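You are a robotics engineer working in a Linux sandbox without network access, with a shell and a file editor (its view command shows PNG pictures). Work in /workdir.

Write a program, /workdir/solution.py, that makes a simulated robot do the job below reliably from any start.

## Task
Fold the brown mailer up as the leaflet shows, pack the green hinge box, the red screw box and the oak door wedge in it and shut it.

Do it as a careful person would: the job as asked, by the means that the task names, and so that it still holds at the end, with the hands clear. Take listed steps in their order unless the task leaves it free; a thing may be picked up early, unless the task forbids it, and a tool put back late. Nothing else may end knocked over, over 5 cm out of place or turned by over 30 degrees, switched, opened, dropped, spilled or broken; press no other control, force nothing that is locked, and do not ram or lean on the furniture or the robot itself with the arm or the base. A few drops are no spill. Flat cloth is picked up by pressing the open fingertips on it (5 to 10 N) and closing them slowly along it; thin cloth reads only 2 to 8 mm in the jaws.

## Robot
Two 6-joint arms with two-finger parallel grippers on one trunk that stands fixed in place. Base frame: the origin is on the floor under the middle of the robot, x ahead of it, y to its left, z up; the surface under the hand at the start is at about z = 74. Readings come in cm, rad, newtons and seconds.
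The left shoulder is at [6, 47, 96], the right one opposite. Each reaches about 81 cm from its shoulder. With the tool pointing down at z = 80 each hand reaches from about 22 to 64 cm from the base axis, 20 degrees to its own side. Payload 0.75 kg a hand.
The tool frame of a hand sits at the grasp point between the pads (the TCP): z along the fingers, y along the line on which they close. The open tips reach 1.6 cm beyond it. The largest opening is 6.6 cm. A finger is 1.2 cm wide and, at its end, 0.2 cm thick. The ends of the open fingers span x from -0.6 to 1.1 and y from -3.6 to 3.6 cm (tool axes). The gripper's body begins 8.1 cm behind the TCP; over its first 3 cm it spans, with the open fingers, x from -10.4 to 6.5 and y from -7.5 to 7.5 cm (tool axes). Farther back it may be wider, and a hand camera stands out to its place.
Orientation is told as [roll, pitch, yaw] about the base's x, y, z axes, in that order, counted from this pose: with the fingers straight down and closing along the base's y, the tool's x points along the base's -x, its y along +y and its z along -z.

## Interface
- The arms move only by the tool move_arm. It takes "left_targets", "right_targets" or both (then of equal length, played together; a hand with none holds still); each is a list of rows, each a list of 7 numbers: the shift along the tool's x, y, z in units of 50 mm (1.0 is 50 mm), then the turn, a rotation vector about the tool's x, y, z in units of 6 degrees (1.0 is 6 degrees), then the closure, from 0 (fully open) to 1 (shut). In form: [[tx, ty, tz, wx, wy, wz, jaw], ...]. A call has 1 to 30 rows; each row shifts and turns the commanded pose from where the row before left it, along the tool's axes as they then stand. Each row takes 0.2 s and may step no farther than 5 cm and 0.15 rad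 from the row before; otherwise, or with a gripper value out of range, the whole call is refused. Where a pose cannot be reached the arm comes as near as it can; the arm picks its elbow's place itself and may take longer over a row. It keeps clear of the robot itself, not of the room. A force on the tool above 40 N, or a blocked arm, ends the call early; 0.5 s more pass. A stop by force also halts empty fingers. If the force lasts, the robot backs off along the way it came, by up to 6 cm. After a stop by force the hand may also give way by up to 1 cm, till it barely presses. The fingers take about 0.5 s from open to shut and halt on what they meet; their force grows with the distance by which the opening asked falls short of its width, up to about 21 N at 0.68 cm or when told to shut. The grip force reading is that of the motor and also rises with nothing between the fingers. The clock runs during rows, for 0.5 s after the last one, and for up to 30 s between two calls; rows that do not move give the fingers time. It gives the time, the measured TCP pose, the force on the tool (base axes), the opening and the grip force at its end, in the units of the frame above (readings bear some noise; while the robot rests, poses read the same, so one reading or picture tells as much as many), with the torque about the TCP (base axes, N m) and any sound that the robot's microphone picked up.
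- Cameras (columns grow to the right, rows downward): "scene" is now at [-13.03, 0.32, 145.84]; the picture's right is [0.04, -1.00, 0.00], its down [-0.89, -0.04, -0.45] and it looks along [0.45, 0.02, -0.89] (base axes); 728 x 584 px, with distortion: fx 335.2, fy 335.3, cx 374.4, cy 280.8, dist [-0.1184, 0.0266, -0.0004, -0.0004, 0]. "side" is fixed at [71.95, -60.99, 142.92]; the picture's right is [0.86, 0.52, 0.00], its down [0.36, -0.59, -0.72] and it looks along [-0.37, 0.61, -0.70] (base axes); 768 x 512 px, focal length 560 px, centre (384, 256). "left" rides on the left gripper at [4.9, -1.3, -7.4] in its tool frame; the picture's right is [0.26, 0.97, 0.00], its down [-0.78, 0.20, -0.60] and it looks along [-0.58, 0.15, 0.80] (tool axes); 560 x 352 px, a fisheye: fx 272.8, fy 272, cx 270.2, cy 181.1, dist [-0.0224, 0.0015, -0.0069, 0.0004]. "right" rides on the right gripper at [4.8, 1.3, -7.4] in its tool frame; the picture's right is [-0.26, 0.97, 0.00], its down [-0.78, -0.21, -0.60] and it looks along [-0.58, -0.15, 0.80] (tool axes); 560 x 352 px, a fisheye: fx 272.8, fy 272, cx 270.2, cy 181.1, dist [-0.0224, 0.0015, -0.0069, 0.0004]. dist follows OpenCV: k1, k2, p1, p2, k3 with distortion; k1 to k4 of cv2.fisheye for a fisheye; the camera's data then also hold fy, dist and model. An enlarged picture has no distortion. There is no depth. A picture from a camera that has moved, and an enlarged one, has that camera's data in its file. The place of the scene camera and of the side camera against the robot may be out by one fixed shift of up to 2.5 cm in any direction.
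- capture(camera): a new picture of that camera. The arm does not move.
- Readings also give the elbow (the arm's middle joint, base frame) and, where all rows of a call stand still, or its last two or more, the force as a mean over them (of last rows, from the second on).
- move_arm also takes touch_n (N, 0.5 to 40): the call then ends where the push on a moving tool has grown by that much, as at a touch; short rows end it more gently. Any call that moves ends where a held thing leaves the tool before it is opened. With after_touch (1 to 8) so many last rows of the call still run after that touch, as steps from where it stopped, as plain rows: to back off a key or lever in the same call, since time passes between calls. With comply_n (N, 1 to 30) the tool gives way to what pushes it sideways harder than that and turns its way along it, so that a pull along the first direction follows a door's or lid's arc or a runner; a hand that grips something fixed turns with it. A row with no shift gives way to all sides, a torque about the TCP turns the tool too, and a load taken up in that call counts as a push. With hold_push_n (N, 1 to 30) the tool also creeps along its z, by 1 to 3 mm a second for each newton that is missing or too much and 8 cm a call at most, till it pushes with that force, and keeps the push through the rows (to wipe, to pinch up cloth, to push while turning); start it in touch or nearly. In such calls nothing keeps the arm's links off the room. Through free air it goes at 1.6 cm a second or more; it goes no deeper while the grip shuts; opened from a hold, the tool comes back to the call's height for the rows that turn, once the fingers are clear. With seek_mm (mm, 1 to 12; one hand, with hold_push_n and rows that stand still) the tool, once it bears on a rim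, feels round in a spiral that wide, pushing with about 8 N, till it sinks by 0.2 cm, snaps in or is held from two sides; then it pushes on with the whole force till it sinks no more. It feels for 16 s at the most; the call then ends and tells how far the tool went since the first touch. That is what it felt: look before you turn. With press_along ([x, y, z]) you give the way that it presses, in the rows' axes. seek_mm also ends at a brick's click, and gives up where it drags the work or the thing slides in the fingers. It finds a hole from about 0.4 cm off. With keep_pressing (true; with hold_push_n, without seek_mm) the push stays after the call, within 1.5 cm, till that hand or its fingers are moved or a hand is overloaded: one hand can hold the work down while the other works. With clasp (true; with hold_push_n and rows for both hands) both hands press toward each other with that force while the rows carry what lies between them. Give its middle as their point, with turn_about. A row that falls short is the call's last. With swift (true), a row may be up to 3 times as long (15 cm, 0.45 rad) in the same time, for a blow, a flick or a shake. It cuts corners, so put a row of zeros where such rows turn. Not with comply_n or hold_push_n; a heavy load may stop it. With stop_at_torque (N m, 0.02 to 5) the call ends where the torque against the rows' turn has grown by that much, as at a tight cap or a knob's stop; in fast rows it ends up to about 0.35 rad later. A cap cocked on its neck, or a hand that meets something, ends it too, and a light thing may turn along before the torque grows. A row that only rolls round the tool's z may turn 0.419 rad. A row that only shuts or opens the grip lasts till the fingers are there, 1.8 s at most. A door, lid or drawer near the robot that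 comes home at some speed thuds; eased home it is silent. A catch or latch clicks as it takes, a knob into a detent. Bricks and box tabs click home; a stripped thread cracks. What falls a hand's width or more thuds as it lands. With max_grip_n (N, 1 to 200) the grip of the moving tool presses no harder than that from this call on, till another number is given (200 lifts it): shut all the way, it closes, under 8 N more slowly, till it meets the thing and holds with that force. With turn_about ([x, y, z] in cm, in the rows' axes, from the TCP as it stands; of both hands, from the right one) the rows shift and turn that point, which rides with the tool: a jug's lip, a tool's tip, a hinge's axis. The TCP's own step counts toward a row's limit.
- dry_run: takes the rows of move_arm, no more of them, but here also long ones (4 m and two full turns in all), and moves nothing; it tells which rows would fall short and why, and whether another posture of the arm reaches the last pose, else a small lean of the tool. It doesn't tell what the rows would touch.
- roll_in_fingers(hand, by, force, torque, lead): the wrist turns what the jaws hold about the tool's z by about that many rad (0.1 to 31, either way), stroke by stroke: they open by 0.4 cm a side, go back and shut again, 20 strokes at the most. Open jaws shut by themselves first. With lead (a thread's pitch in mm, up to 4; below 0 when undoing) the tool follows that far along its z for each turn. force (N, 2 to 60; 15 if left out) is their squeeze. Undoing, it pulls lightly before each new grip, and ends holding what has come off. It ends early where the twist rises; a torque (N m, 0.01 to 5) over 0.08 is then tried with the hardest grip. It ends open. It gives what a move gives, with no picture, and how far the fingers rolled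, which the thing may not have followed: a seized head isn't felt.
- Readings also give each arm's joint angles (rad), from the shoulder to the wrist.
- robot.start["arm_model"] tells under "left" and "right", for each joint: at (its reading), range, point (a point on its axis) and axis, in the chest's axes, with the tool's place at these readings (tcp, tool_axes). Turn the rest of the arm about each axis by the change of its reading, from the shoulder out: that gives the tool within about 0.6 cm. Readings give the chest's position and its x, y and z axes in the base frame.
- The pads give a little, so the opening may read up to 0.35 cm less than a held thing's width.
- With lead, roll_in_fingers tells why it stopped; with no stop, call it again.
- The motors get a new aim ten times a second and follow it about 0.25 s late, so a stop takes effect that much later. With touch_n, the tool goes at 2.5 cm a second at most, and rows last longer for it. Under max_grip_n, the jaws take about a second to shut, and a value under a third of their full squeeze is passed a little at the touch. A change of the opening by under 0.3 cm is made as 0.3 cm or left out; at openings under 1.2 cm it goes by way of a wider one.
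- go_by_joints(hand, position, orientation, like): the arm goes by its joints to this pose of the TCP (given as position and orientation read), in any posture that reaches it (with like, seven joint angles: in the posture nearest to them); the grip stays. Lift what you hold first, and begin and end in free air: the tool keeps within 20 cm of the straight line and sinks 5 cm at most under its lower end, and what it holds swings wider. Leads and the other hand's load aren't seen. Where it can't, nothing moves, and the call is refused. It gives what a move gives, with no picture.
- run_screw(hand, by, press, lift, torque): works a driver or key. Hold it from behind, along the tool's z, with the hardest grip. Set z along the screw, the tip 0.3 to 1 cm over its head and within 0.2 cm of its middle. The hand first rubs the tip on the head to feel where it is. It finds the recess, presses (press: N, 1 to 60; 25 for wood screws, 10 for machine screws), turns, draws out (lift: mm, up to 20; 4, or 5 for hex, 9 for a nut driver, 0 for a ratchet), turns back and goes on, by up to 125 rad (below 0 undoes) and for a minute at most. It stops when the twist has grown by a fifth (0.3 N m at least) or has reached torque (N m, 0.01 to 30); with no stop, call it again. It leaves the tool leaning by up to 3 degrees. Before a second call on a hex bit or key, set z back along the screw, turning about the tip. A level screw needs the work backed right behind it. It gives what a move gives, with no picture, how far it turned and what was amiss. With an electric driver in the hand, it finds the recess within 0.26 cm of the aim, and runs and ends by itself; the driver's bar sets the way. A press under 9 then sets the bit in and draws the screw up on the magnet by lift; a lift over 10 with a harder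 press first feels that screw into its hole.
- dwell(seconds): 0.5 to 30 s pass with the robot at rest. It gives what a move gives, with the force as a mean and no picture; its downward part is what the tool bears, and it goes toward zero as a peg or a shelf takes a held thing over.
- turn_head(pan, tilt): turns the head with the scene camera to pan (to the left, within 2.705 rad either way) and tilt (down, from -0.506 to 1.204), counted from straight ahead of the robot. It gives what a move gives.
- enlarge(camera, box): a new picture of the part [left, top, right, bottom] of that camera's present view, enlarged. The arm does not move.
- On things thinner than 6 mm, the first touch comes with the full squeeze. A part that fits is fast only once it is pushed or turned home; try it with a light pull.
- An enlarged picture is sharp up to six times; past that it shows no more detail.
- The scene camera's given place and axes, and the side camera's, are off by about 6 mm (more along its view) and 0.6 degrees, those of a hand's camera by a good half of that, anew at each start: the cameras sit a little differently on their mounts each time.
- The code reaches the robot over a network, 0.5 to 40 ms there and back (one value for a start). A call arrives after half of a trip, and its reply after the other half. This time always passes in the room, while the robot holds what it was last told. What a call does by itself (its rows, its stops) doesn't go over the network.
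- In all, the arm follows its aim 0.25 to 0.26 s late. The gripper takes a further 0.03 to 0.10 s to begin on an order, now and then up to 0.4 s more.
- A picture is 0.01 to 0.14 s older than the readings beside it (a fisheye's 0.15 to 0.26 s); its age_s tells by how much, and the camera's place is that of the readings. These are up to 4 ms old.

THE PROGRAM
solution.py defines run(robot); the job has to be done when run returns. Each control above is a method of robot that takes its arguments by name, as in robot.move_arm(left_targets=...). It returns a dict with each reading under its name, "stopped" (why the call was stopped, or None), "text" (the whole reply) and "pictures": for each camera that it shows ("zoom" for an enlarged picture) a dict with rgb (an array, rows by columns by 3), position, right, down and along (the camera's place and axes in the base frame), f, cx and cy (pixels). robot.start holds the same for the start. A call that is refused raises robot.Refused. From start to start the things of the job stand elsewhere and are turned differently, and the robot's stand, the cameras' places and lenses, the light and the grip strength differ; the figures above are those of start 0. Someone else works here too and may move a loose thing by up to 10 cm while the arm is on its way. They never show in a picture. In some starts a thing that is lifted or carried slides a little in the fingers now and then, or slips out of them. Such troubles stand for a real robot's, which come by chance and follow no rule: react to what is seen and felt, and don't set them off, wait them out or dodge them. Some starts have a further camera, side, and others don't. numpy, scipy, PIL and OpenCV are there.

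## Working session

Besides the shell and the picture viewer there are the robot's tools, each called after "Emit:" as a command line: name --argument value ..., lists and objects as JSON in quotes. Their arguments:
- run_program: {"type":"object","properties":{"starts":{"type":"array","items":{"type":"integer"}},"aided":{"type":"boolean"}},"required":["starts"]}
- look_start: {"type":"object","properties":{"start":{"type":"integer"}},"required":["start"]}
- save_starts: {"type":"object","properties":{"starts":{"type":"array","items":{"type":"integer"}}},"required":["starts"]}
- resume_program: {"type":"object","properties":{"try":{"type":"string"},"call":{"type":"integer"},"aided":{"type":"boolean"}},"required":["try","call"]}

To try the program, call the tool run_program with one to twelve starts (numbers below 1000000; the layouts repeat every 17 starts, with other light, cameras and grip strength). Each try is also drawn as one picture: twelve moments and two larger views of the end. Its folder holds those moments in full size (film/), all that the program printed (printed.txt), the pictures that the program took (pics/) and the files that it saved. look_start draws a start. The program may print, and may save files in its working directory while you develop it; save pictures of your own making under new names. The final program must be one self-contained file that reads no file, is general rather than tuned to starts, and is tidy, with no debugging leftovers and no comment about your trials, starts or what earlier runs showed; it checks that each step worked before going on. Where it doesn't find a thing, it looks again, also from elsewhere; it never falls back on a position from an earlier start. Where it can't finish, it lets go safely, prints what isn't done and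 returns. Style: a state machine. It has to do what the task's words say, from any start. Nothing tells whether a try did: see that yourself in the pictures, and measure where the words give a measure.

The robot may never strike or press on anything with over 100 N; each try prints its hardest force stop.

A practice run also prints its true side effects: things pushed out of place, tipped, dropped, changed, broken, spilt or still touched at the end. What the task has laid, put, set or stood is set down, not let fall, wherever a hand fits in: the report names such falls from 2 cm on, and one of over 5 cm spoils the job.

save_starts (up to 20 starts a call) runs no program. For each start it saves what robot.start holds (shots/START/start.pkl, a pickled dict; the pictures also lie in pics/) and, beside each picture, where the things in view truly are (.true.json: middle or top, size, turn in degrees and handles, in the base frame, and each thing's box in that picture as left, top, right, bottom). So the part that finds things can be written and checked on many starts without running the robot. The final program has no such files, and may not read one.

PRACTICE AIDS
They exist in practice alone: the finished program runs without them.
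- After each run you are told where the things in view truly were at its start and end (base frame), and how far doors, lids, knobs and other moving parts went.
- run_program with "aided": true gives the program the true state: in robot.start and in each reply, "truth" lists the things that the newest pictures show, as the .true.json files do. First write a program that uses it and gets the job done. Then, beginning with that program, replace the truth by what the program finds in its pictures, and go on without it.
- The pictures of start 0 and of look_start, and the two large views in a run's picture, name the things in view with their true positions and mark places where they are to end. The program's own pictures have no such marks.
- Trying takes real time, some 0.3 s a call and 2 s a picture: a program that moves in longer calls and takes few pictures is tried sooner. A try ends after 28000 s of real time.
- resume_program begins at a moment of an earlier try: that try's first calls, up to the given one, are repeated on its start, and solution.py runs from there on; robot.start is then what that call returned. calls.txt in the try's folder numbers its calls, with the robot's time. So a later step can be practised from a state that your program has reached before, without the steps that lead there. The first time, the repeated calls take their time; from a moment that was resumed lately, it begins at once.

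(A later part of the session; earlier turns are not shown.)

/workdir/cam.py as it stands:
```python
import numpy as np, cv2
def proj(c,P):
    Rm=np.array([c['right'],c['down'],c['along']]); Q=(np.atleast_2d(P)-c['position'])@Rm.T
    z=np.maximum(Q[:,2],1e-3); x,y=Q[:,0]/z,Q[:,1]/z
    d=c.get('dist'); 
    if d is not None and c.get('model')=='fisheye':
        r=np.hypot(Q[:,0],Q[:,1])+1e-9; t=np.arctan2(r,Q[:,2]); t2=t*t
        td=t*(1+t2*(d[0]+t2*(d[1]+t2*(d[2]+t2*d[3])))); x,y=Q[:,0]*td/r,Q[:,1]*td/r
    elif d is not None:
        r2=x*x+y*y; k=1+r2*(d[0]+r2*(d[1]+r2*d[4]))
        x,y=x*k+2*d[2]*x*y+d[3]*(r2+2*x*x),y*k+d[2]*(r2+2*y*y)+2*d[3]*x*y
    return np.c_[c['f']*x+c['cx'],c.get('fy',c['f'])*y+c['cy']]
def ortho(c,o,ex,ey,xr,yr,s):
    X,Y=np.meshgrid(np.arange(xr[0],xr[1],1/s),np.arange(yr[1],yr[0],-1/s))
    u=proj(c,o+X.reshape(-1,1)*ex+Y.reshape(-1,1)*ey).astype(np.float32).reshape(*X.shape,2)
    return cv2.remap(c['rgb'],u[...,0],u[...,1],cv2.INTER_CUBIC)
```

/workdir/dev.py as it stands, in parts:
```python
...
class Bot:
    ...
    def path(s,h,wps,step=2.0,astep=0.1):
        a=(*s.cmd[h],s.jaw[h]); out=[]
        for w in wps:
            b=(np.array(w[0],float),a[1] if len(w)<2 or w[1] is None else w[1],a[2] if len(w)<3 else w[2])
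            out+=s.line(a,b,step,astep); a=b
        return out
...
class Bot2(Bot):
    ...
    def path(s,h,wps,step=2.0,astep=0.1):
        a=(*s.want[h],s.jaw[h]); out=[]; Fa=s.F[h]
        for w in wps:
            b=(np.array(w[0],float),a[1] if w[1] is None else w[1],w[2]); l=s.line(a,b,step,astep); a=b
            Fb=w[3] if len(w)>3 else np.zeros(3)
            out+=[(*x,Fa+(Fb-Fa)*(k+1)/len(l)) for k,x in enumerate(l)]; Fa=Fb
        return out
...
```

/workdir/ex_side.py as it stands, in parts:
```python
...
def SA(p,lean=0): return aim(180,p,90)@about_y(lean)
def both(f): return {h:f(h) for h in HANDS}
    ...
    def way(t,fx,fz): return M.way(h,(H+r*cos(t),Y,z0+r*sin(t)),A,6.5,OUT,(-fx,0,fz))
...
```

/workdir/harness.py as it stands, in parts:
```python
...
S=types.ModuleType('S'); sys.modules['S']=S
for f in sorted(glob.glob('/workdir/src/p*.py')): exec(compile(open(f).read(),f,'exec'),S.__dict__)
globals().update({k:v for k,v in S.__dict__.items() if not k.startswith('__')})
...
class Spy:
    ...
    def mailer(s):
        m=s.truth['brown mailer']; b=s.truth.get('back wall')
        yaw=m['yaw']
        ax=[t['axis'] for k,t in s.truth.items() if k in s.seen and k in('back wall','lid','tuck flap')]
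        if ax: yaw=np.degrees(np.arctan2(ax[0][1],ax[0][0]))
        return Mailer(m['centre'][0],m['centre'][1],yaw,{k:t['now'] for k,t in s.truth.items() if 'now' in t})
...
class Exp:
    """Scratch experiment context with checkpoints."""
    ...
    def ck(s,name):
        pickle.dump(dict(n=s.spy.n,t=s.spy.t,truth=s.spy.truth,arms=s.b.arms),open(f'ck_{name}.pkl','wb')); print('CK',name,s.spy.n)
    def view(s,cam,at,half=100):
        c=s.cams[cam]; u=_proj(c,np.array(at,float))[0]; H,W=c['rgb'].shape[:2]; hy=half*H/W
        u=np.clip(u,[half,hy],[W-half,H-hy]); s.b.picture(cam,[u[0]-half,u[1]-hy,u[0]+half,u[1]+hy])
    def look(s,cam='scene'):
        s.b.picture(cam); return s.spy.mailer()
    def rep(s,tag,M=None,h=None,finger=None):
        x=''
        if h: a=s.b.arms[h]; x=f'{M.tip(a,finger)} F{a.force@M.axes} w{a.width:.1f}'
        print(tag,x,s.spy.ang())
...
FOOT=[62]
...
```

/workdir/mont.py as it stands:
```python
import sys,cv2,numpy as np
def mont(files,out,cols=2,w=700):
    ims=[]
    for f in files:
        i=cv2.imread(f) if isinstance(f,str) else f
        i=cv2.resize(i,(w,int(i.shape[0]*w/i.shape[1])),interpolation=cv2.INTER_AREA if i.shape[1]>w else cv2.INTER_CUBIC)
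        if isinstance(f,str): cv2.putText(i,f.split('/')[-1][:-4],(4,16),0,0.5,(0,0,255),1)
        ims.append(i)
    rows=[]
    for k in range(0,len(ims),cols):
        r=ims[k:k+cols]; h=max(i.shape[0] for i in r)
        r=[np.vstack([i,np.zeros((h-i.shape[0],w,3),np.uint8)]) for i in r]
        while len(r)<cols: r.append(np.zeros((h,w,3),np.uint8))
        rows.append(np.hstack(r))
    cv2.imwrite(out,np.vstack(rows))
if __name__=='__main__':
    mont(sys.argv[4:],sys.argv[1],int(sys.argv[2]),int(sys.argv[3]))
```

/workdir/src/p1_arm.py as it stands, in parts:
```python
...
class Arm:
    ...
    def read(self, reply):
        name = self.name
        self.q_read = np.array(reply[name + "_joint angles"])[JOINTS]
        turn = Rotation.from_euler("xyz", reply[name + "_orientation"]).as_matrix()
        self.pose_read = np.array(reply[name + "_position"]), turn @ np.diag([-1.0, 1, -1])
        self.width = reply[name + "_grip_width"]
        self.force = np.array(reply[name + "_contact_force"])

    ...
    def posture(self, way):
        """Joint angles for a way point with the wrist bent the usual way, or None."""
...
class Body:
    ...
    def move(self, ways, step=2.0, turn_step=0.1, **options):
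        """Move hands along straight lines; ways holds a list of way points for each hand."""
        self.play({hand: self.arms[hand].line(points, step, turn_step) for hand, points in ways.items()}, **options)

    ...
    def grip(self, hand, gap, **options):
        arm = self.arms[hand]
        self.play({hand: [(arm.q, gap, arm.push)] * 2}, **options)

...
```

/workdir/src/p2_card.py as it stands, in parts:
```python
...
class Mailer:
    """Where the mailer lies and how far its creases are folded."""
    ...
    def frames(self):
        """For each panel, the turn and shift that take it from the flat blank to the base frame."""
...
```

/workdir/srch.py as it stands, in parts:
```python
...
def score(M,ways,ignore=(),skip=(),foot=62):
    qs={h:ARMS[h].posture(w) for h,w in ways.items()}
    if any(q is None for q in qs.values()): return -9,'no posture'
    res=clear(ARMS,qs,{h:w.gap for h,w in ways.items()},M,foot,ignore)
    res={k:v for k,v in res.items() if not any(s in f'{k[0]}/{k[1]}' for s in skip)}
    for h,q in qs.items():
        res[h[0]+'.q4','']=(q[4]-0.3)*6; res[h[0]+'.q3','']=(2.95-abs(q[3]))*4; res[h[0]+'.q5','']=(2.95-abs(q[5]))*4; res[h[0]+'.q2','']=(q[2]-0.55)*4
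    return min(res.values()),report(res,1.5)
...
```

Emit:
resume_program --try "045_start6" --call 242 --aided true

```text
start 6: the program ran to its end; ended at 427 s after 26 calls; force stops 0; side effects: hp mailer left side is still touched; hp mailer left inner is still touched; picture: runs/046_start6/film.png
truly, at the start (base frame, cm): brown mailer middle [32.4, -5.9, 74.1], turned -98.0 degrees; green hinge box middle [24.9, 40.8, 74.9], turned -17.0 degrees; brown mailer inside top [32.8, -5.9, 74.3], turned -98.0 degrees; red screw box middle [28.6, -34.8, 74.9], turned -167.0 degrees; oak door wedge middle [42.0, -30.8, 74.9], turned 155.0 degrees; brown mailer right back ear middle [39.4, -18.7, 74.1], turned to 0.0 degrees (shut 90.0, open 0.0); brown mailer right lid wing middle [48.3, -18.9, 74.1], turned to 0.0 degrees (shut 90.0, open 0.0); brown mailer right wall top middle [30.2, -22.0, 74.1], turned to 0.0 degrees (shut 90.0, open 0.0); brown mailer left outer wall middle [34.1, 6.7, 74.1], turned to -0.0 degrees (shut 90.0, open 0.0); brown mailer right inner wall middle [29.7, -25.4, 74.1], turned to 0.0 degrees (shut 90.0, open 0.0); brown mailer left wall top middle [34.6, 10.2, 74.1], turned to 0.0 degrees (shut 90.0, open 0.0); brown mailer right outer wall middle [30.7, -18.5, 74.1], turned to -0.0 degrees (shut 90.0, open 0.0); brown mailer left inner wall middle [35.0, 13.6, 74.1], turned to 0.0 degrees (shut 90.0, open 0.0); brown mailer left back ear middle [42.6, 4.6, 74.1], turned to 0.0 degrees (shut 90.0, open 0.0); brown mailer left front ear middle [25.4, 6.9, 74.1], turned to -0.0 degrees (shut 90.0, open 0.0); brown mailer back wall middle [41.1, -7.1, 74.1], turned to -0.0 degrees (shut 90.0, open 0.0)
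truly, at the end (base frame, cm): brown mailer middle [40.1, 2.4, 74.4], turned -90.0 degrees; green hinge box middle [24.9, 40.8, 74.9], turned -17.0 degrees; brown mailer inside top [40.5, 2.4, 74.5], turned -90.0 degrees; red screw box middle [28.6, -34.8, 74.9], turned -167.0 degrees; oak door wedge middle [42.0, -30.8, 74.9], turned 155.0 degrees; brown mailer right outer wall middle [40.2, -7.2, 77.4], turned to 89.6 degrees (shut 90.0, open 0.0); brown mailer right inner wall middle [40.2, -6.5, 77.6], turned to 100.8 degrees (shut 90.0, open 0.0); brown mailer left inner wall middle [40.2, 10.3, 78.2], turned to 91.8 degrees (shut 90.0, open 0.0); brown mailer left outer wall middle [40.2, 12.0, 77.7], turned to 88.5 degrees (shut 90.0, open 0.0); brown mailer left front ear middle [36.7, 11.6, 77.9], turned to 89.3 degrees (shut 90.0, open 0.0); brown mailer right front ear middle [36.7, -6.9, 77.6], turned to 89.5 degrees (shut 90.0, open 0.0); brown mailer right wall top middle [40.3, -7.0, 80.6], turned to 78.4 degrees (shut 90.0, open 0.0); brown mailer left wall top middle [40.2, 11.7, 81.0], turned to 66.6 degrees (shut 90.0, open 0.0); brown mailer right back ear middle [43.7, -6.9, 77.5], turned to 89.5 degrees (shut 90.0, open 0.0); brown mailer left back ear middle [43.7, 11.6, 77.8], turned to 89.2 degrees (shut 90.0, open 0.0); brown mailer front wall middle [34.2, 2.4, 77.6], turned to 83.7 degrees (shut 90.0, open 0.0)
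truly, parts that move: brown mailer right back ear turns from 90 (shut) to 0 (open) degrees: 0 at the start, 0 to 94 on the way, 89.5 at the end; brown mailer right lid wing turns from 90 (shut) to 0 (open) degrees: 0 at the start, 0 to 0.1 on the way, 0.1 at the end; brown mailer right wall top turns from 90 (shut) to 0 (open) degrees: 0 at the start, -0.3 to 85.8 on the way, 78.4 at the end; brown mailer left outer wall turns from 90 (shut) to 0 (open) degrees: -0 at the start, -0 to 90.9 on the way, 88.5 at the end; brown mailer right inner wall turns from 90 (shut) to 0 (open) degrees: 0 at the start, 0 to 101.7 on the way, 100.8 at the end; brown mailer left wall top turns from 90 (shut) to 0 (open) degrees: 0 at the start, -0.4 to 86.4 on the way, 66.6 at the end; brown mailer right outer wall turns from 90 (shut) to 0 (open) degrees: -0 at the start, -0 to 90.9 on the way, 89.6 at the end; brown mailer left inner wall turns from 90 (shut) to 0 (open) degrees: 0 at the start, 0 to 110.2 on the way, 91.8 at the end
[86. 40.] [7.99 0.26 9.75] F[ 4.06 -3.16  1.  ] w5.3 B~82 F~84 lBE=90 lFE=90 lI=23 lO=90 lT=5 lW=16 lid~5 rBE=90 rFE=90 rI=21 rO=90 rT=6 |[39.7, 1.6, 74.1] -89 t0
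[88. 70.] [6.8  0.25 8.32] F[ 2.08 -1.73  2.3 ] w4.2 B~82 F~84 lBE=94 lFE=96 lI=40 lO=91 lT=21 lW=16 lid~5 rBE=94 rFE=96 rI=35 rO=91 rT=24 |[39.7, 1.6, 74.1] -89 t0
[88. 95.] [7.14 0.3  6.23] F[ 3.37 -1.85  3.4 ] w3.3 B~82 F~84 lBE=89 lFE=89 lI=50 lO=86 lT=58 lW=16 lid~5 rBE=91 rFE=88 rI=37 rO=84 rT=71 |[39.7, 1.6, 74.1] -89 t0
[ 88. 115.] [6.94 0.09 5.14] F[-1.48  1.12  4.1 ] w3.3 B~82 F~84 lBE=89 lFE=89 lI=66 lO=87 lT=71 lW~16 lid~5 rBE=89 rFE=89 rI=66 rO=87 rT=69 |[39.7, 1.6, 74.1] -89 t0
[ 88. 135.] [ 7.25 -0.21  3.67] F[-1.4   0.02  3.3 ] w2.8 B~82 F~84 lBE=89 lFE=89 lI=71 lO=89 lT=86 lW=16 lid~5 rBE=89 rFE=89 rI=70 rO=89 rT=86 |[39.7, 1.5, 74.1] -89 t0
[ 89. 165.] [ 7.75 -0.23  2.75] F[ 3.16 -2.94  8.5 ] w1.8 B~82 F=84 lBE=89 lFE=89 lI=80 lO=89 lT=86 lW~16 lid~5 rBE=89 rFE=89 rI=82 rO=89 rT=84 |[39.7, 1.5, 74.1] -89 t0
[ 90. 180.] [8.66 0.03 2.02] F[ 1.48 -1.42  9.7 ] w0.9 B~82 F=84 lBE=90 lFE=90 lI=109 lO=90 lT=70 lW~16 lid~5 rBE=90 rFE=90 rI=102 rO=90 rT=79 |[39.8, 1.5, 74.1] -90 t0
CK rolled 263
squeeze [ 8.64 -0.01  2.03] F[ 1.66 -2.82 10.8 ] w0.8 B~82 F=84 lBE=90 lFE=90 lI=110 lO=90 lT=70 lW~16 lid~5 rBE=90 rFE=90 rI=101 rO=90 rT=79 |[39.8, 1.5, 74.1] -90 t0
dwelt [ 8.64 -0.01  2.03] F[ 1.66 -2.82 10.8 ] w0.8 B~82 F=84 lBE=90 lFE=90 lI=110 lO=90 lT=70 lW~16 lid~5 rBE=90 rFE=90 rI=101 rO=90 rT=79 |[39.8, 1.5, 74.1] -90 t0
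CK squeezed 266
open [7.53 0.25 2.3 ] F[ 0.1 -0.3 -3.9] w3.0 B~82 F=84 lBE=89 lFE=89 lI=92 lO=88 lT=67 lW~16 lid~5 rBE=90 rFE=90 rI=101 rO=90 rT=78 |[40.1, 2.4, 74.4] -90 t1
```

```bash
cd /workdir; cat > solution.py <<'E'
import sys; sys.path.insert(0,'/workdir')
from ex_side import *
def run(robot):
    e=Exp(robot,(46,'rolled')); b=e.b; L,R=LEFT,RIGHT; M=Mailer(39.8,1.5,-89.6); FOOT[0]=66
    A=SA(90,-25)
    def mv(z,g,F=0,n=1,x=9.28): b.move(both(lambda h:[M.way(h,(x,0,z),A,g,None,(0,0,-F))]*n),step=0.5); e.look(); e.rep((z,g,F),M,L)
    mv(2,1.3,0,2); mv(3,1.3); mv(3,0.9,0,2); mv(1,0.9,8); mv(1,0.7,8,2); mv(1,0.0,16,2); mv(1,1.3,0,2); print(e.spy.last['text'][:1500])
    mv(2,3,0,2); mv(9,3)
    M=e.look(); e.view('scene',M.origin+[0,0,5],70); e.ck('off')
    for h in HANDS:
        if M.folds[h+' inner wall']+M.folds[h+' wall top']>170:
            b.grip(h,0)
            for F in (0,5,10,15):
                b.move({h:[M.way(h,(9.0,0,6.7),A,0,None,(0,0,-F))]},step=0.7); t=e.spy.last['text']; e.look(); e.rep('press %d'%F,M,h)
            print(t)
            b.move({h:[M.way(h,(9.0,0,9),A,0)]}); e.look(); e.rep('pressed')
    e.view('scene',M.origin+[0,0,5],70)
E
```

```text
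(no output)
```

Emit:
resume_program --try "046_start6" --call 263 --aided true

```text
start 6: the program ran to its end; ended at 448 s after 43 calls; force stops 0; side effects: none; picture: runs/047_start6/film.png
truly, at the start (base frame, cm): brown mailer middle [32.4, -5.9, 74.1], turned -98.0 degrees; green hinge box middle [24.9, 40.8, 74.9], turned -17.0 degrees; brown mailer inside top [32.8, -5.9, 74.3], turned -98.0 degrees; red screw box middle [28.6, -34.8, 74.9], turned -167.0 degrees; oak door wedge middle [42.0, -30.8, 74.9], turned 155.0 degrees; brown mailer right back ear middle [39.4, -18.7, 74.1], turned to 0.0 degrees (shut 90.0, open 0.0); brown mailer right lid wing middle [48.3, -18.9, 74.1], turned to 0.0 degrees (shut 90.0, open 0.0); brown mailer right wall top middle [30.2, -22.0, 74.1], turned to 0.0 degrees (shut 90.0, open 0.0); brown mailer left outer wall middle [34.1, 6.7, 74.1], turned to -0.0 degrees (shut 90.0, open 0.0); brown mailer right inner wall middle [29.7, -25.4, 74.1], turned to 0.0 degrees (shut 90.0, open 0.0); brown mailer left wall top middle [34.6, 10.2, 74.1], turned to 0.0 degrees (shut 90.0, open 0.0); brown mailer right outer wall middle [30.7, -18.5, 74.1], turned to -0.0 degrees (shut 90.0, open 0.0); brown mailer left inner wall middle [35.0, 13.6, 74.1], turned to 0.0 degrees (shut 90.0, open 0.0); brown mailer left back ear middle [42.6, 4.6, 74.1], turned to 0.0 degrees (shut 90.0, open 0.0); brown mailer left front ear middle [25.4, 6.9, 74.1], turned to -0.0 degrees (shut 90.0, open 0.0); brown mailer back wall middle [41.1, -7.1, 74.1], turned to -0.0 degrees (shut 90.0, open 0.0)
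truly, at the end (base frame, cm): brown mailer middle [39.9, 1.6, 74.1], turned -91.0 degrees; green hinge box middle [24.9, 40.8, 74.9], turned -17.0 degrees; brown mailer inside top [40.3, 1.6, 74.3], turned -91.0 degrees; red screw box middle [28.6, -34.8, 74.9], turned -167.0 degrees; oak door wedge middle [42.0, -30.8, 74.9], turned 155.0 degrees; brown mailer right wall top middle [39.8, -7.7, 80.5], turned to 79.5 degrees (shut 90.0, open 0.0); brown mailer left wall top middle [40.0, 10.9, 80.5], turned to 90.3 degrees (shut 90.0, open 0.0); brown mailer left lid wing middle [44.9, 12.2, 86.0], turned to 15.7 degrees (shut 90.0, open 0.0); brown mailer right lid wing middle [45.3, -9.2, 86.0], turned to 0.1 degrees (shut 90.0, open 0.0); brown mailer right inner wall middle [39.8, -7.3, 77.5], turned to 99.8 degrees (shut 90.0, open 0.0); brown mailer right outer wall middle [39.8, -8.0, 77.3], turned to 89.6 degrees (shut 90.0, open 0.0); brown mailer left inner wall middle [40.0, 10.5, 77.3], turned to 89.0 degrees (shut 90.0, open 0.0); brown mailer left outer wall middle [40.0, 11.2, 77.3], turned to 89.6 degrees (shut 90.0, open 0.0); brown mailer left front ear middle [36.8, 10.9, 77.2], turned to 89.5 degrees (shut 90.0, open 0.0); brown mailer right front ear middle [36.6, -7.6, 77.2], turned to 89.5 degrees (shut 90.0, open 0.0); brown mailer right back ear middle [43.0, -7.7, 77.2], turned to 89.5 degrees (shut 90.0, open 0.0)
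truly, parts that move: brown mailer right back ear turns from 90 (shut) to 0 (open) degrees: 0 at the start, 0 to 94 on the way, 89.5 at the end; brown mailer right lid wing turns from 90 (shut) to 0 (open) degrees: 0 at the start, 0 to 0.1 on the way, 0.1 at the end; brown mailer right wall top turns from 90 (shut) to 0 (open) degrees: 0 at the start, -0.3 to 85.8 on the way, 79.5 at the end; brown mailer left outer wall turns from 90 (shut) to 0 (open) degrees: -0 at the start, -0 to 90.9 on the way, 89.6 at the end; brown mailer right inner wall turns from 90 (shut) to 0 (open) degrees: 0 at the start, 0 to 101.7 on the way, 99.8 at the end; brown mailer left wall top turns from 90 (shut) to 0 (open) degrees: 0 at the start, -0.4 to 90.3 on the way, 90.3 at the end; brown mailer right outer wall turns from 90 (shut) to 0 (open) degrees: -0 at the start, -0 to 90.9 on the way, 89.6 at the end; brown mailer left inner wall turns from 90 (shut) to 0 (open) degrees: 0 at the start, 0 to 110.1 on the way, 89 at the end
39.35, 11.55, 82.04]
left_orientation: [-0.044, -0.384, 0.085]
left_contact_force: [2.7, -1.3, 20.4]
left_torque: [-0.05, -0.2, -0.12]
left_grip_width: 0.0
left_grasp_force: 26.2
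left_joint angles: [0.937, 0.52, 0.0, 1.716, -0.469, 0.716, 1.342]
left_elbow: [17.9, 30.8, 119.1]
right_position: [40.15, -8.63, 84.69]
right_orientation: [-0.073, -0.44, 0.049]
right_contact_force: [-0.2, 0.6, -2.4]
right_torque: [0.04, 0.0, 0.0]
right_grip_width: 3.04
right_grasp_force: 0.1
right_joint angles: [0.995, 0.571, 0.0, 1.536, -0.518, 0.897, 1.262]
right_elbow: [17.58, -29.19, 117.99]
left joints allow a turn about the tool's z of: [4.363, -1.571]
chest position: [-0.03, -0.0, 96.01]
chest axes: [[1.0, 0.0, 0.0002], [0.0, 1.0, 0.0001], [-0.0002, -0.0001, 1.0]]
head pan, tilt: [-0.093, 0.991]
pressed  B~82 F~87 lBE=90 lFE=90 lI=89 lO=90 lT=90 lW=16 lid~5 rBE~90 rFE=90 rI=100 rO=90 rT=80 |[39.9, 2.0, 74.1] -90 t0
press 0 [8.94 0.44 6.91] F[ 3.31 -2.39  2.2 ] w0.0 B~82 F~87 lBE~90 lFE=90 lI=89 lO=90 lT=90 lW=16 lid~5 rBE=90 rFE=90 rI=100 rO=90 rT=80 |[39.9, 2.0, 74.1] -90 t0
press 5 [9.12 0.35 6.73] F[-0.71  3.    9.7 ] w0.0 B~82 F~87 lBE~90 lFE=90 lI=89 lO=90 lT=90 lW=16 lid~5 rBE=90 rFE=90 rI=100 rO=90 rT=80 |[39.9, 2.0, 74.2] -90 t0
press 10 [9.25 0.4  6.72] F[ 1.09  2.3  16.1 ] w0.0 B~82 F~87 lBE~90 lFE=90 lI=89 lO=90 lT=90 lW=16 lid~5 rBE=90 rFE=90 rI=100 rO=90 rT=80 |[39.9, 2.0, 74.4] -90 t1
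press 15 [9.24 0.36 6.67] F[-1.2  1.5 25.3] w0.0 B~82 F~87 lBE~90 lFE=90 lI=89 lO=90 lT=90 lW=16 lid~5 rBE=90 rFE=90 rI=100 rO=90 rT=80 |[39.9, 2.0, 74.4] -90 t1
t: 446.9
left_position: [39.43, 11.61, 84.16]
left_orientation: [-0.032, -0.391, 0.071]
left_contact_force: [0.7, 0.1, -2.6]
left_torque: [-0.08, -0.04, 0.0]
left_grip_width: 0.0
left_grasp_force: 25.5
left_joint angles: [0.939, 0.48, 0.0, 1.7, -0.452, 0.771, 1.302]
left_elbow: [17.31, 31.51, 119.8]
right_position: [40.28, -8.67, 82.18]
right_orientation: [-0.068, -0.433, 0.017]
right_contact_force: [1.5, 1.2, 25.3]
right_torque: [0.02, -0.01, -0.01]
right_grip_width: 0.0
right_grasp_force: 22.3
right_joint angles: [0.991, 0.621, 0.0, 1.538, -0.529, 0.86, 1.312]
right_elbow: [18.19, -28.4, 116.89]
right joints allow a turn about the tool's z of: [1.745, -4.363]
chest position: [-0.04, 0.01, 96.01]
chest axes: [[1.0, 0.0, 0.0003], [0.0, 1.0, 0.0], [-0.0003, 0.0, 1.0]]
head pan, tilt: [-0.093, 0.991]
pressed  B~82 F~87 lBE~90 lFE=90 lI=89 lO=90 lT=90 lW=16 lid~5 rBE=90 rFE=90 rI=100 rO=90 rT=80 |[39.9, 1.6, 74.1] -91 t0
```

```bash
cd /workdir; grep -v -E "^(left|right|chest|head)" runs/047_start6/printed.txt | cut -c1-200; python3 mont.py v/a.png 2 800 $(ls runs/047*/pics/*zoom.png|tail -2)
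```

```text
(2, 1.3, 0) [9.02 0.02 1.99] F[-0.1  0.4 -3. ] w1.3 B~82 F=84 lBE=90 lFE=90 lI=108 lO=90 lT=70 lW~16 lid~5 rBE=90 rFE=90 rI=100 rO=90 rT=79 |[40.0, 1.5, 74.1] -90 t0
(3, 1.3, 0) [8.99 0.05 3.11] F[ 0.8  -0.61 -3.8 ] w1.3 B~82 F=84 lBE=90 lFE=90 lI=107 lO=90 lT=70 lW~16 lid~5 rBE=90 rFE=90 rI=100 rO=90 rT=79 |[39.8, 1.7, 74.9] -90 t6
(3, 0.9, 0) [9.06 0.22 3.24] F[ 3.6   0.57 -2.5 ] w0.9 B~82 F=84 lBE=90 lFE=90 lI=110 lO=90 lT=70 lW~16 lid~5 rBE=90 rFE=90 rI=102 rO=90 rT=79 |[39.7, 1.5, 74.8] -90 t7
   * 270 heard click, click
   * TEXT ['heard: click, click']
(1, 0.9, 8) [ 8.99 -0.61  0.56] F[3.91 0.97 7.9 ] w1.0 B~82 F=84 lBE=90 lFE=90 lI=108 lO=90 lT=72 lW~16 lid~5 rBE=90 rFE=90 rI=100 rO=90 rT=80 |[39.7, 1.4, 74.1] -90 t0
(1, 0.7, 8) [ 8.95 -0.6   0.6 ] F[ 1.7  -0.61 10.8 ] w0.8 B~82 F=86 lBE=90 lFE=90 lI=107 lO=90 lT=73 lW~16 lid~5 rBE=90 rFE=90 rI=100 rO=90 rT=80 |[39.7, 1.4, 74.1] -90 t0
(1, 0.0, 16) [ 8.96 -0.6   0.59] F[ 4.72  2.97 17.6 ] w0.8 B~82 F=86 lBE=90 lFE=90 lI=107 lO=90 lT=73 lW~16 lid~5 rBE=90 rFE=90 rI=100 rO=90 rT=80 |[39.7, 1.4, 74.1] -90 t0
(1, 1.3, 0) [9.07 0.03 0.99] F[ 0.29 -1.3  -3.1 ] w1.4 B~82 F=87 lBE=90 lFE=90 lI=106 lO=90 lT=73 lW~16 lid~5 rBE=90 rFE=90 rI=100 rO=90 rT=80 |[39.9, 1.5, 74.1] -90 t0
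taken
(2, 3, 0) [9.11 0.08 2.02] F[ 1.9   0.29 -3.6 ] w3.0 B~82 F~87 lBE=90 lFE=90 lI=106 lO=90 lT=73 lW=16 lid~5 rBE=90 rFE=90 rI=100 rO=90 rT=80 |[39.9, 1.5, 74.1] -90 t0
(9, 3, 0) [ 9.22 -0.    9.02] F[ 0.3  0.6 -2.9] w3.0 B~82 F~87 lBE~90 lFE=90 lI=106 lO=90 lT=73 lW=16 lid~5 rBE=90 rFE=90 rI=100 rO=90 rT=80 |[39.9, 1.5, 74.1] -90 t0
CK off 283
press 0 [8.71 0.14 7.09] F[-4.29 -3.71  4.2 ] w0.0 B~82 F~87 lBE=90 lFE=90 lI=101 lO=90 lT=78 lW=16 lid~5 rBE~90 rFE=90 rI=100 rO=90 rT=80 |[40.0, 1.4, 74.1] -90 t0
   * 287 heard click, click
   * TEXT ['heard: click, click']
press 5 [8.72 0.13 6.96] F[ 3.69  2.21 11.2 ] w0.0 B~82 F~87 lBE=90 lFE=90 lI=98 lO=90 lT=81 lW=16 lid~5 rBE~90 rFE=90 rI=100 rO=90 rT=80 |[40.0, 1.4, 74.2] -90 t0
press 10 [8.82 0.12 6.93] F[ 3.29  2.21 15.9 ] w0.0 B~82 F~87 lBE=90 lFE=90 lI=96 lO=90 lT=83 lW=16 lid~5 rBE~90 rFE=90 rI=100 rO=90 rT=80 |[40.0, 1.4, 74.3] -90 t1
press 15 [8.95 0.16 6.87] F[ 1.29  2.7  20.4 ] w0.0 B~82 F~87 lBE=90 lFE=90 lI=90 lO=90 lT=90 lW=16 lid~5 rBE~90 rFE=90 rI=100 rO=90 rT=80 |[40.0, 1.4, 74.5] -90 t2
t: 441.1
pressed  B~82 F~87 lBE=90 lFE=90 lI=89 lO=90 lT=90 lW=16 lid~5 rBE~90 rFE=90 rI=100 rO=90 rT=80 |[39.9, 2.0, 74.1] -90 t0
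press 0 [8.94 0.44 6.91] F[ 3.31 -2.39  2.2 ] w0.0 B~82 F~87 lBE~90 lFE=90 lI=89 lO=90 lT=90 lW=16 lid~5 rBE=90 rFE=90 rI=100 rO=90 rT=80 |[39.9, 2.0, 74.1] -90 t0
press 5 [9.12 0.35 6.73] F[-0.71  3.    9.7 ] w0.0 B~82 F~87 lBE~90 lFE=90 lI=89 lO=90 lT=90 lW=16 lid~5 rBE=90 rFE=90 rI=100 rO=90 rT=80 |[39.9, 2.0, 74.2] -90 t0
press 10 [9.25 0.4  6.72] F[ 1.09  2.3  16.1 ] w0.0 B~82 F~87 lBE~90 lFE=90 lI=89 lO=90 lT=90 lW=16 lid~5 rBE=90 rFE=90 rI=100 rO=90 rT=80 |[39.9, 2.0, 74.4] -90 t1
press 15 [9.24 0.36 6.67] F[-1.2  1.5 25.3] w0.0 B~82 F~87 lBE~90 lFE=90 lI=89 lO=90 lT=90 lW=16 lid~5 rBE=90 rFE=90 rI=100 rO=90 rT=80 |[39.9, 2.0, 74.4] -90 t1
t: 446.9
pressed  B~82 F~87 lBE~90 lFE=90 lI=89 lO=90 lT=90 lW=16 lid~5 rBE=90 rFE=90 rI=100 rO=90 rT=80 |[39.9, 1.6, 74.1] -91 t0
```

View /workdir/v/a.png

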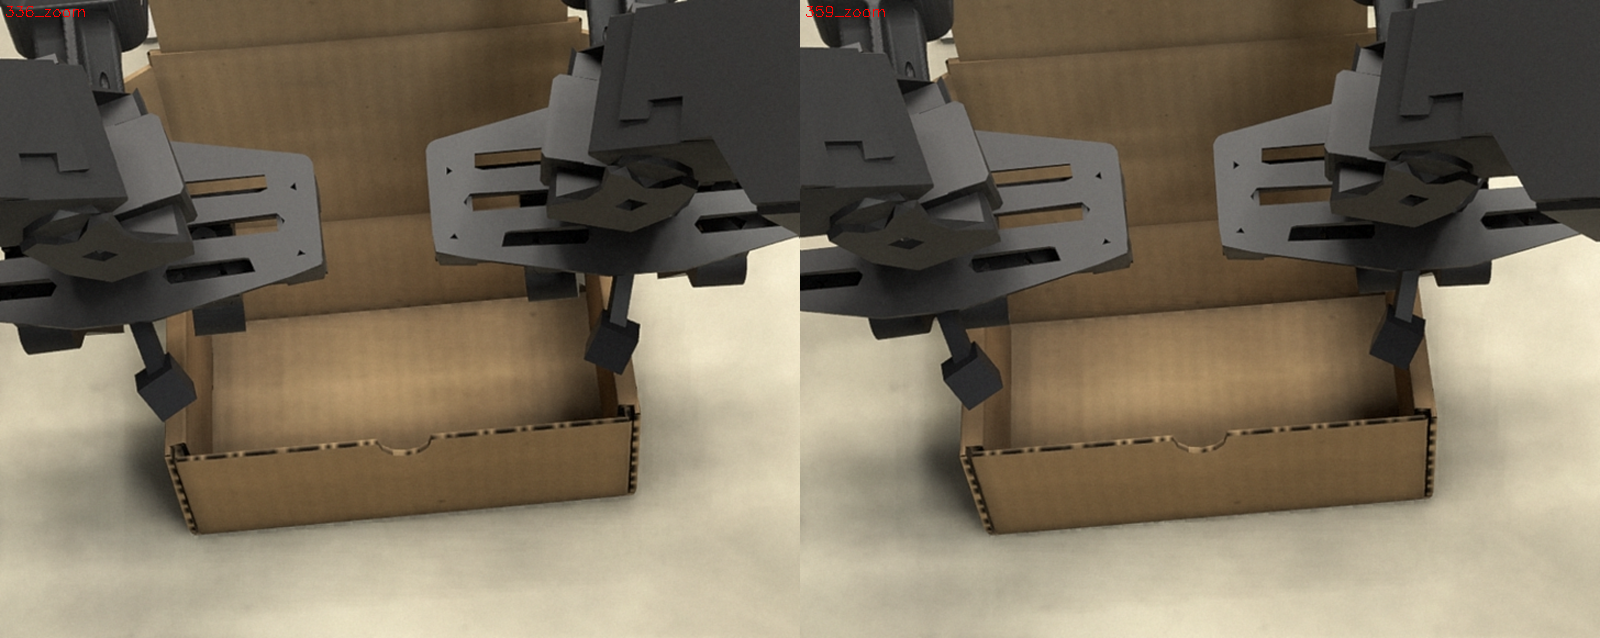

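```bash
cd /workdir
cat > ex_lid.py <<'E'
from harness import *
def on(panel,folds,X,Y,off=0):
    t,s=Mailer(0,0,0,folds).frames()[panel]; return t@vec(X,Y,0.15-off)+s-[0,0,74],t
def fo(B,lam,w=0,tk=0): return {'back wall':B,'lid':lam-B,'right lid wing':w,'left lid wing':w,'tuck flap':tk}
RA=aim(180,40)
def ridge(M,h,z=6.6,X=9.3,F=0,g=5): return M.way(h,(X,-0.5,z),RA,g,(0,1,0) and None,(0,0,-F))
def tuck_pinch(M,h,B,lam,phi,g=0,back=0,ga=10):
    p,t=on('tuck flap',fo(B,lam,0,phi),5.8,TUCK_Y+3); A=t@aim(180+ga,0,90); return M.way(h,p-back*A[:,2],A,g)
def wing_pinch(M,h,B,lam,phi,g=0,back=0,ga=40):
    p,t=on('right lid wing',fo(B,lam,phi),11.2,17.6); A=t@aim(180+ga,0,90); return M.way(h,p-back*A[:,2],A,g)
def wing_push(M,h,B,lam,phi,off=0.15,F=0,A=aim(180,40)):
    p,t=on('right lid wing',fo(B,lam,phi),11.8,18.6,off); return M.way(h,p,A,0,None,F*t[:,2])
def tuck_push(M,h,B,lam,phi,off=0.15,F=0,A=aim(115,42),X=-1):
    p,t=on('tuck flap',fo(B,lam,0,phi),X,TUCK_Y+2.8,off); return M.way(h,p,A,0,None,F*t[:,2])
if __name__=='__main__':
    from srch import score,ARMS
    box={'front wall':85}|{f'{h} {n}':90 for h in HANDS for n in('front ear','back ear','outer wall','wall top','inner wall')}
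    for x in (36,40):
      print('cx',x)
      for lam in (70,85):
        for phi in (0,40,80,110):
            M=Mailer(x,0,-90,box|fo(85,lam,0,phi)); w=tuck_pinch(M,LEFT,85,lam,phi); print('tuck',lam,phi,ARMS[LEFT].posture(w),score(M,{LEFT:w,RIGHT:ridge(M,RIGHT)},skip=('l.finger/TK',))[1])
        for phi in (0,30,60,92):
            M=Mailer(x,0,-90,box|fo(85,lam,phi,55)); w={h:wing_pinch(M,h,85,lam,phi) for h in HANDS}; print('wing',lam,phi,ARMS[LEFT].posture(w[LEFT]),score(M,w,skip=('finger/lW','finger/rW'))[1])
      for lam,phi in ((80,40),(85,100),(115,100),(145,98)):
            M=Mailer(x,0,-90,box|fo(85,lam,phi,55)); w={h:wing_push(M,h,85,lam,phi) for h in HANDS}; print('wpush',lam,phi,ARMS[LEFT].posture(w[LEFT]),score(M,w)[1])
      for lam,phi in ((135,55),(145,108),(163,106)):
            M=Mailer(x,0,-90,box|fo(85,lam,88,phi)); w=tuck_push(M,LEFT,85,lam,phi); print('tpush',lam,phi,ARMS[LEFT].posture(w),score(M,{LEFT:w,RIGHT:ridge(M,RIGHT)})[1])
E
python3 ex_lid.py
```

```text
cx 36
tuck 70 0 [ 0.44  0.67  1.57  1.68  1.17 -1.88] 
tuck 70 40 [ 0.49  0.57  1.78  1.85  1.07 -2.73] l.q5/=0.9 l.cube/lW=1.5
tuck 70 80 [0.53 0.58 1.91 2.09 1.1  2.64] l.cube/lW=1.1 l.q5/=1.2
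tuck 70 110 [0.54 0.65 1.93 2.21 1.22 2.01] l.finger/lW=0.4 l.cube/lW=0.9 l.rail/lW=1.0
wing 70 0 [ 0.42  0.64  1.56  1.08  1.11 -1.59] 
wing 70 30 [ 0.57  0.4   1.86  1.08  0.58 -1.18] 
wing 70 60 [ 0.82  0.34  1.87 -0.09  0.35  0.45] r.q4/=0.3 l.q4/=0.3
wing 70 92 [ 1.01  0.51  1.54 -0.59  0.9   1.36] l.rail/right arm=0.5
tuck 85 0 [ 0.49  0.55  1.77  1.77  1.11 -2.24] r.rail/rW=1.0
tuck 85 40 None no posture
tuck 85 80 [0.58 0.55 2.04 2.22 1.16 2.27] r.rail/rW=1.0 l.cube/lW=1.1
tuck 85 110 [0.58 0.65 2.02 2.28 1.3  1.67] l.finger/lW=0.4 l.cube/lW=0.9 r.rail/rW=1.0 l.rail/lW=1.0
wing 85 0 [ 0.47  0.51  1.77  1.18  0.87 -1.87] 
wing 85 30 [ 0.66  0.32  2.06  1.63  0.33 -1.85] l.q4/=0.2 r.q4/=0.2
wing 85 60 [ 0.94  0.31  2.05 -1.52  0.26  1.84] r.q4/=-0.2 l.q4/=-0.2
wing 85 92 [ 1.13  0.5   1.72 -1.02  0.87  1.83] l.rail/right arm=0.5
wpush 80 40 [ 0.5   0.42  1.87  1.22  0.79 -1.96] r.finger/rW=0.3 l.finger/lW=0.3
wpush 85 100 [ 0.59  0.42  1.87  1.26  0.73 -1.93] r.finger/rW=0.7 l.finger/lW=0.7
wpush 115 100 [ 0.64  0.42  1.99  1.41  0.67 -2.09] l.finger/lW=0.5 r.finger/rW=0.5 l.finger/lid=1.0 r.finger/lid=1.0
wpush 145 98 [ 0.66  0.48  2.04  1.59  0.65 -2.29] r.finger/rW=0.5 l.finger/lW=0.5 r.finger/lid=0.8 l.finger/lid=0.8
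tpush 135 55 [ 1.31  0.46  1.75 -1.16  0.67  1.73] l.finger/TK=1.0 r.finger/rW=1.4
tpush 145 108 [ 1.29  0.54  1.76 -1.27  0.63  1.87] l.finger/TK=0.9 l.finger/lid=1.1 r.finger/rW=1.5
tpush 163 106 [ 1.31  0.61  1.77 -1.38  0.62  2.01] l.finger/TK=0.3 l.finger/lid=0.5 l.finger/F=1.1
cx 40
tuck 70 0 [ 0.41  0.77  1.37  1.62  1.19 -1.77] 
tuck 70 40 [ 0.45  0.66  1.6   1.77  1.08 -2.62] l.q5/=1.3 l.cube/lW=1.5
tuck 70 80 [0.48 0.65 1.76 2.01 1.09 2.74] l.q5/=0.8 l.cube/lW=1.1
tuck 70 110 [0.49 0.72 1.78 2.13 1.19 2.1 ] l.finger/lW=0.4 l.cube/lW=0.9 l.rail/lW=1.0
wing 70 0 [ 0.39  0.75  1.35  1.03  1.18 -1.51] 
wing 70 30 [ 0.52  0.49  1.71  0.99  0.65 -1.12] 
wing 70 60 [0.75 0.41 1.74 0.02 0.4  0.29] r.q4/=0.6 l.q4/=0.6
wing 70 92 [ 0.94  0.58  1.42 -0.56  0.92  1.26] l.rail/right arm=0.5
tuck 85 0 [ 0.45  0.64  1.6   1.7   1.13 -2.14] r.rail/rW=1.0
tuck 85 40 [ 0.49  0.57  1.79  1.91  1.06 -3.02] l.q5/=-0.3 r.rail/rW=1.0 l.cube/lW=1.5
tuck 85 80 [0.52 0.61 1.89 2.13 1.14 2.36] r.rail/rW=1.0 l.cube/lW=1.1
tuck 85 110 [0.52 0.71 1.87 2.2  1.26 1.76] l.finger/lW=0.4 l.cube/lW=0.9 r.rail/rW=1.0 l.rail/lW=1.0
wing 85 0 [ 0.43  0.6   1.6   1.1   0.94 -1.8 ] 
wing 85 30 [ 0.59  0.4   1.93  1.43  0.38 -1.69] l.q4/=0.5 r.q4/=0.5
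wing 85 60 [ 0.85  0.37  1.95 -1.36  0.21  1.62] r.q4/=-0.5 l.q4/=-0.5
wing 85 92 [ 1.05  0.54  1.63 -1.01  0.83  1.74] l.rail/right arm=0.5
wpush 80 40 [ 0.46  0.51  1.7   1.15  0.85 -1.89] r.finger/rW=0.3 l.finger/lW=0.3
wpush 85 100 [ 0.54  0.51  1.71  1.17  0.79 -1.85] r.finger/rW=0.7 l.finger/lW=0.7
wpush 115 100 [ 0.58  0.49  1.84  1.3   0.73 -2.  ] l.finger/lW=0.5 r.finger/rW=0.5 l.finger/lid=1.0 r.finger/lid=1.0
wpush 145 98 [ 0.6   0.55  1.91  1.45  0.69 -2.17] l.finger/lW=0.5 r.finger/rW=0.5 l.finger/lid=0.8 r.finger/lid=0.8
tpush 135 55 [ 1.22  0.49  1.69 -1.14  0.61  1.64] l.finger/TK=1.0 r.finger/rW=1.4
tpush 145 108 [ 1.21  0.57  1.7  -1.26  0.57  1.78] l.finger/TK=0.9 l.finger/lid=1.1 r.finger/rW=1.5
tpush 163 106 [ 1.22  0.64  1.72 -1.38  0.56  1.94] l.finger/TK=0.3 l.finger/lid=0.5 l.finger/F=1.1
```

```bash
cd /workdir; sed -i 's/A=t@aim(180+ga,0,90); return M.way(h,p-back\*A\[:,2\],A,g)\ndef wing_pinch/X/' ex_lid.py; python3 - <<'E'
s=open('/workdir/ex_lid.py').read()
s=s.replace("5.8,TUCK_Y+3); A=t@aim(180+ga,0,90)","5.8,TUCK_Y+3); A=t@aim(180+ga,0,-90)")
open('/workdir/ex_lid.py','w').write(s)
E
python3 ex_lid.py | grep tuck
cat > solution.py <<'E'
import sys; sys.path.insert(0,'/workdir')
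from ex_side import *
from ex_lid import *
def run(robot):
    e=Exp(robot,(47,'off')); b=e.b; L,R=LEFT,RIGHT; M=e.spy.mailer(); FOOT[0]=66
    b.move(both(lambda h:[M.way(h,(12,-1,12),SA(80,-25),3)]))
    e.go(both(lambda h:ridge(M,h,9.5,9.2))); M=e.look()
    for F in (0,6,12,16):
        b.move(both(lambda h:[ridge(M,h,6.65,9.15,F)]),step=0.7); e.look(); e.rep('press %d'%F,M,R)
    b.move({R:[ridge(M,R,6.6,9.15,10)],L:[ridge(M,L,6.6,9.15),ridge(M,L,10,12)]}); M0=M
    M=e.look('side'); e.rep('held'); e.ck('held')
    B=M.folds['back wall']; lam=B+M.folds['lid']; lam=78
    e.go({L:tuck_pinch(M,L,B,85,0,5,6)})
    b.move({L:[tuck_pinch(M,L,B,85,0,5)]}); b.move({L:[tuck_pinch(M,L,B,lam,0,0)]*3}); e.look('side'); e.rep('pinched',M,L)
    for ps in ((10,20,30,40,50,60),(70,80,90),(100,110,115)):
        b.move({L:[tuck_pinch(M,L,B,lam,p) for p in ps]},step=1); e.look('side'); e.rep(ps[-1],M,L)
    b.robot.dwell(seconds=4); e.view('side',M.origin+[0,0,10],130); e.rep('dwelt')
    b.move({L:[tuck_pinch(M,L,B,lam,p) for p in (100,85,70,55)]},step=1.5,turn_step=0.14)
    b.move({L:[tuck_pinch(M,L,B,lam,55,4)]*2+[tuck_pinch(M,L,B,lam,55,4,8)]}); M=e.look('side'); e.rep('tuck'); e.ck('tuck')
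    for h in (L,R):
        lam=M.folds['back wall']+M.folds['lid']
        if h==R:
            b.move({R:[ridge(M0,R,6.6,9.15),ridge(M0,R,10,12)]}); e.go({L:ridge(M,L,9.5,9.2)}); M0=M=e.look(); b.move({L:[ridge(M,L,6.65,9.15),ridge(M,L,6.65,9.15,10)]},step=0.7)
        A=aim(185,35)
        w=wing_push(M,h,B,lam,0,2.5,A=A); e.go({h:w._replace(p=w.p-5*w.R[:,2])}); b.move({h:[w]})
        for ps in ((0,15,30),(45,60,75),(90,105,120)):
            b.move({h:[wing_push(M,h,B,lam+np.interp(p,[0,30,90],[0,10,0]),p,F=min(p/20,3),A=A) for p in ps]},step=0.8); e.look('side'); e.rep(ps[-1],M,h)
        b.robot.dwell(seconds=3)
        b.move({h:[wing_push(M,h,B,lam,p,A=A) for p in (100,80,60)]+[wing_push(M,h,B,lam,60,4,A=A)]},step=1.5); M=e.look('side'); e.rep('wing')
    b.move({L:[ridge(M0,L,6.6,9.15),ridge(M0,L,10,12)]}); M=e.look(); lam=M.folds['back wall']+M.folds['lid']
    e.go(both(lambda h:wing_push(M,h,B,lam,55,2.5))); M=e.look(); e.view('scene',M.origin+[0,0,10],100); e.rep('ready'); e.ck('flaps')
    for T in (((lam,60,0),(lam,80,2),(lam+3,100,4)),((90,100,4),(100,100,4),(110,100,4)),((120,100,4),(130,98,4),(138,98,4),(145,96,4))):
        b.move(both(lambda h:[wing_push(M,h,B,l,p,F=F) for l,p,F in T]),step=0.8); e.look('side'); e.look(); e.rep(T[-1],M,R)
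    b.robot.dwell(seconds=3)
    b.move(both(lambda h:[wing_push(M,h,B,145,90,4)]),step=0.8); M=e.look(); e.view('scene',M.origin+[0,0,10],100); e.rep('wings in'); e.ck('wingsin')
E
```

```text
tuck 70 0 [0.44 0.67 1.58 1.68 1.17 1.26] 
tuck 70 40 [0.49 0.57 1.78 1.85 1.07 0.41] 
tuck 70 80 [ 0.53  0.58  1.91  2.09  1.11 -0.5 ] 
tuck 70 110 [ 0.54  0.65  1.93  2.21  1.22 -1.13] l.finger/lW=0.5 l.rail/lW=1.0 l.finger/lid=1.4
tuck 85 0 [0.49 0.55 1.77 1.77 1.11 0.9 ] r.rail/rW=1.0
tuck 85 40 [0.54 0.49 1.95 1.99 1.06 0.02] r.rail/rW=1.0
tuck 85 80 [ 0.58  0.55  2.04  2.21  1.16 -0.88] r.rail/rW=1.0
tuck 85 110 [ 0.58  0.65  2.02  2.27  1.3  -1.47] l.finger/lW=0.5 r.rail/rW=1.0 l.rail/lW=1.0 l.finger/lid=1.4
tuck 70 0 [0.41 0.77 1.37 1.62 1.19 1.37] 
tuck 70 40 [0.45 0.66 1.6  1.78 1.08 0.52] 
tuck 70 80 [ 0.48  0.65  1.76  2.01  1.09 -0.4 ] 
tuck 70 110 [ 0.49  0.72  1.78  2.13  1.19 -1.04] l.finger/lW=0.5 l.rail/lW=1.0 l.finger/lid=1.4
tuck 85 0 [0.45 0.64 1.6  1.7  1.13 1.  ] r.rail/rW=1.0
tuck 85 40 [0.49 0.57 1.79 1.91 1.06 0.12] r.rail/rW=1.0
tuck 85 80 [ 0.52  0.61  1.89  2.13  1.14 -0.78] r.rail/rW=1.0
tuck 85 110 [ 0.52  0.71  1.87  2.2   1.26 -1.38] l.finger/lW=0.5 r.rail/rW=1.0 l.rail/lW=1.0 l.finger/lid=1.4
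```

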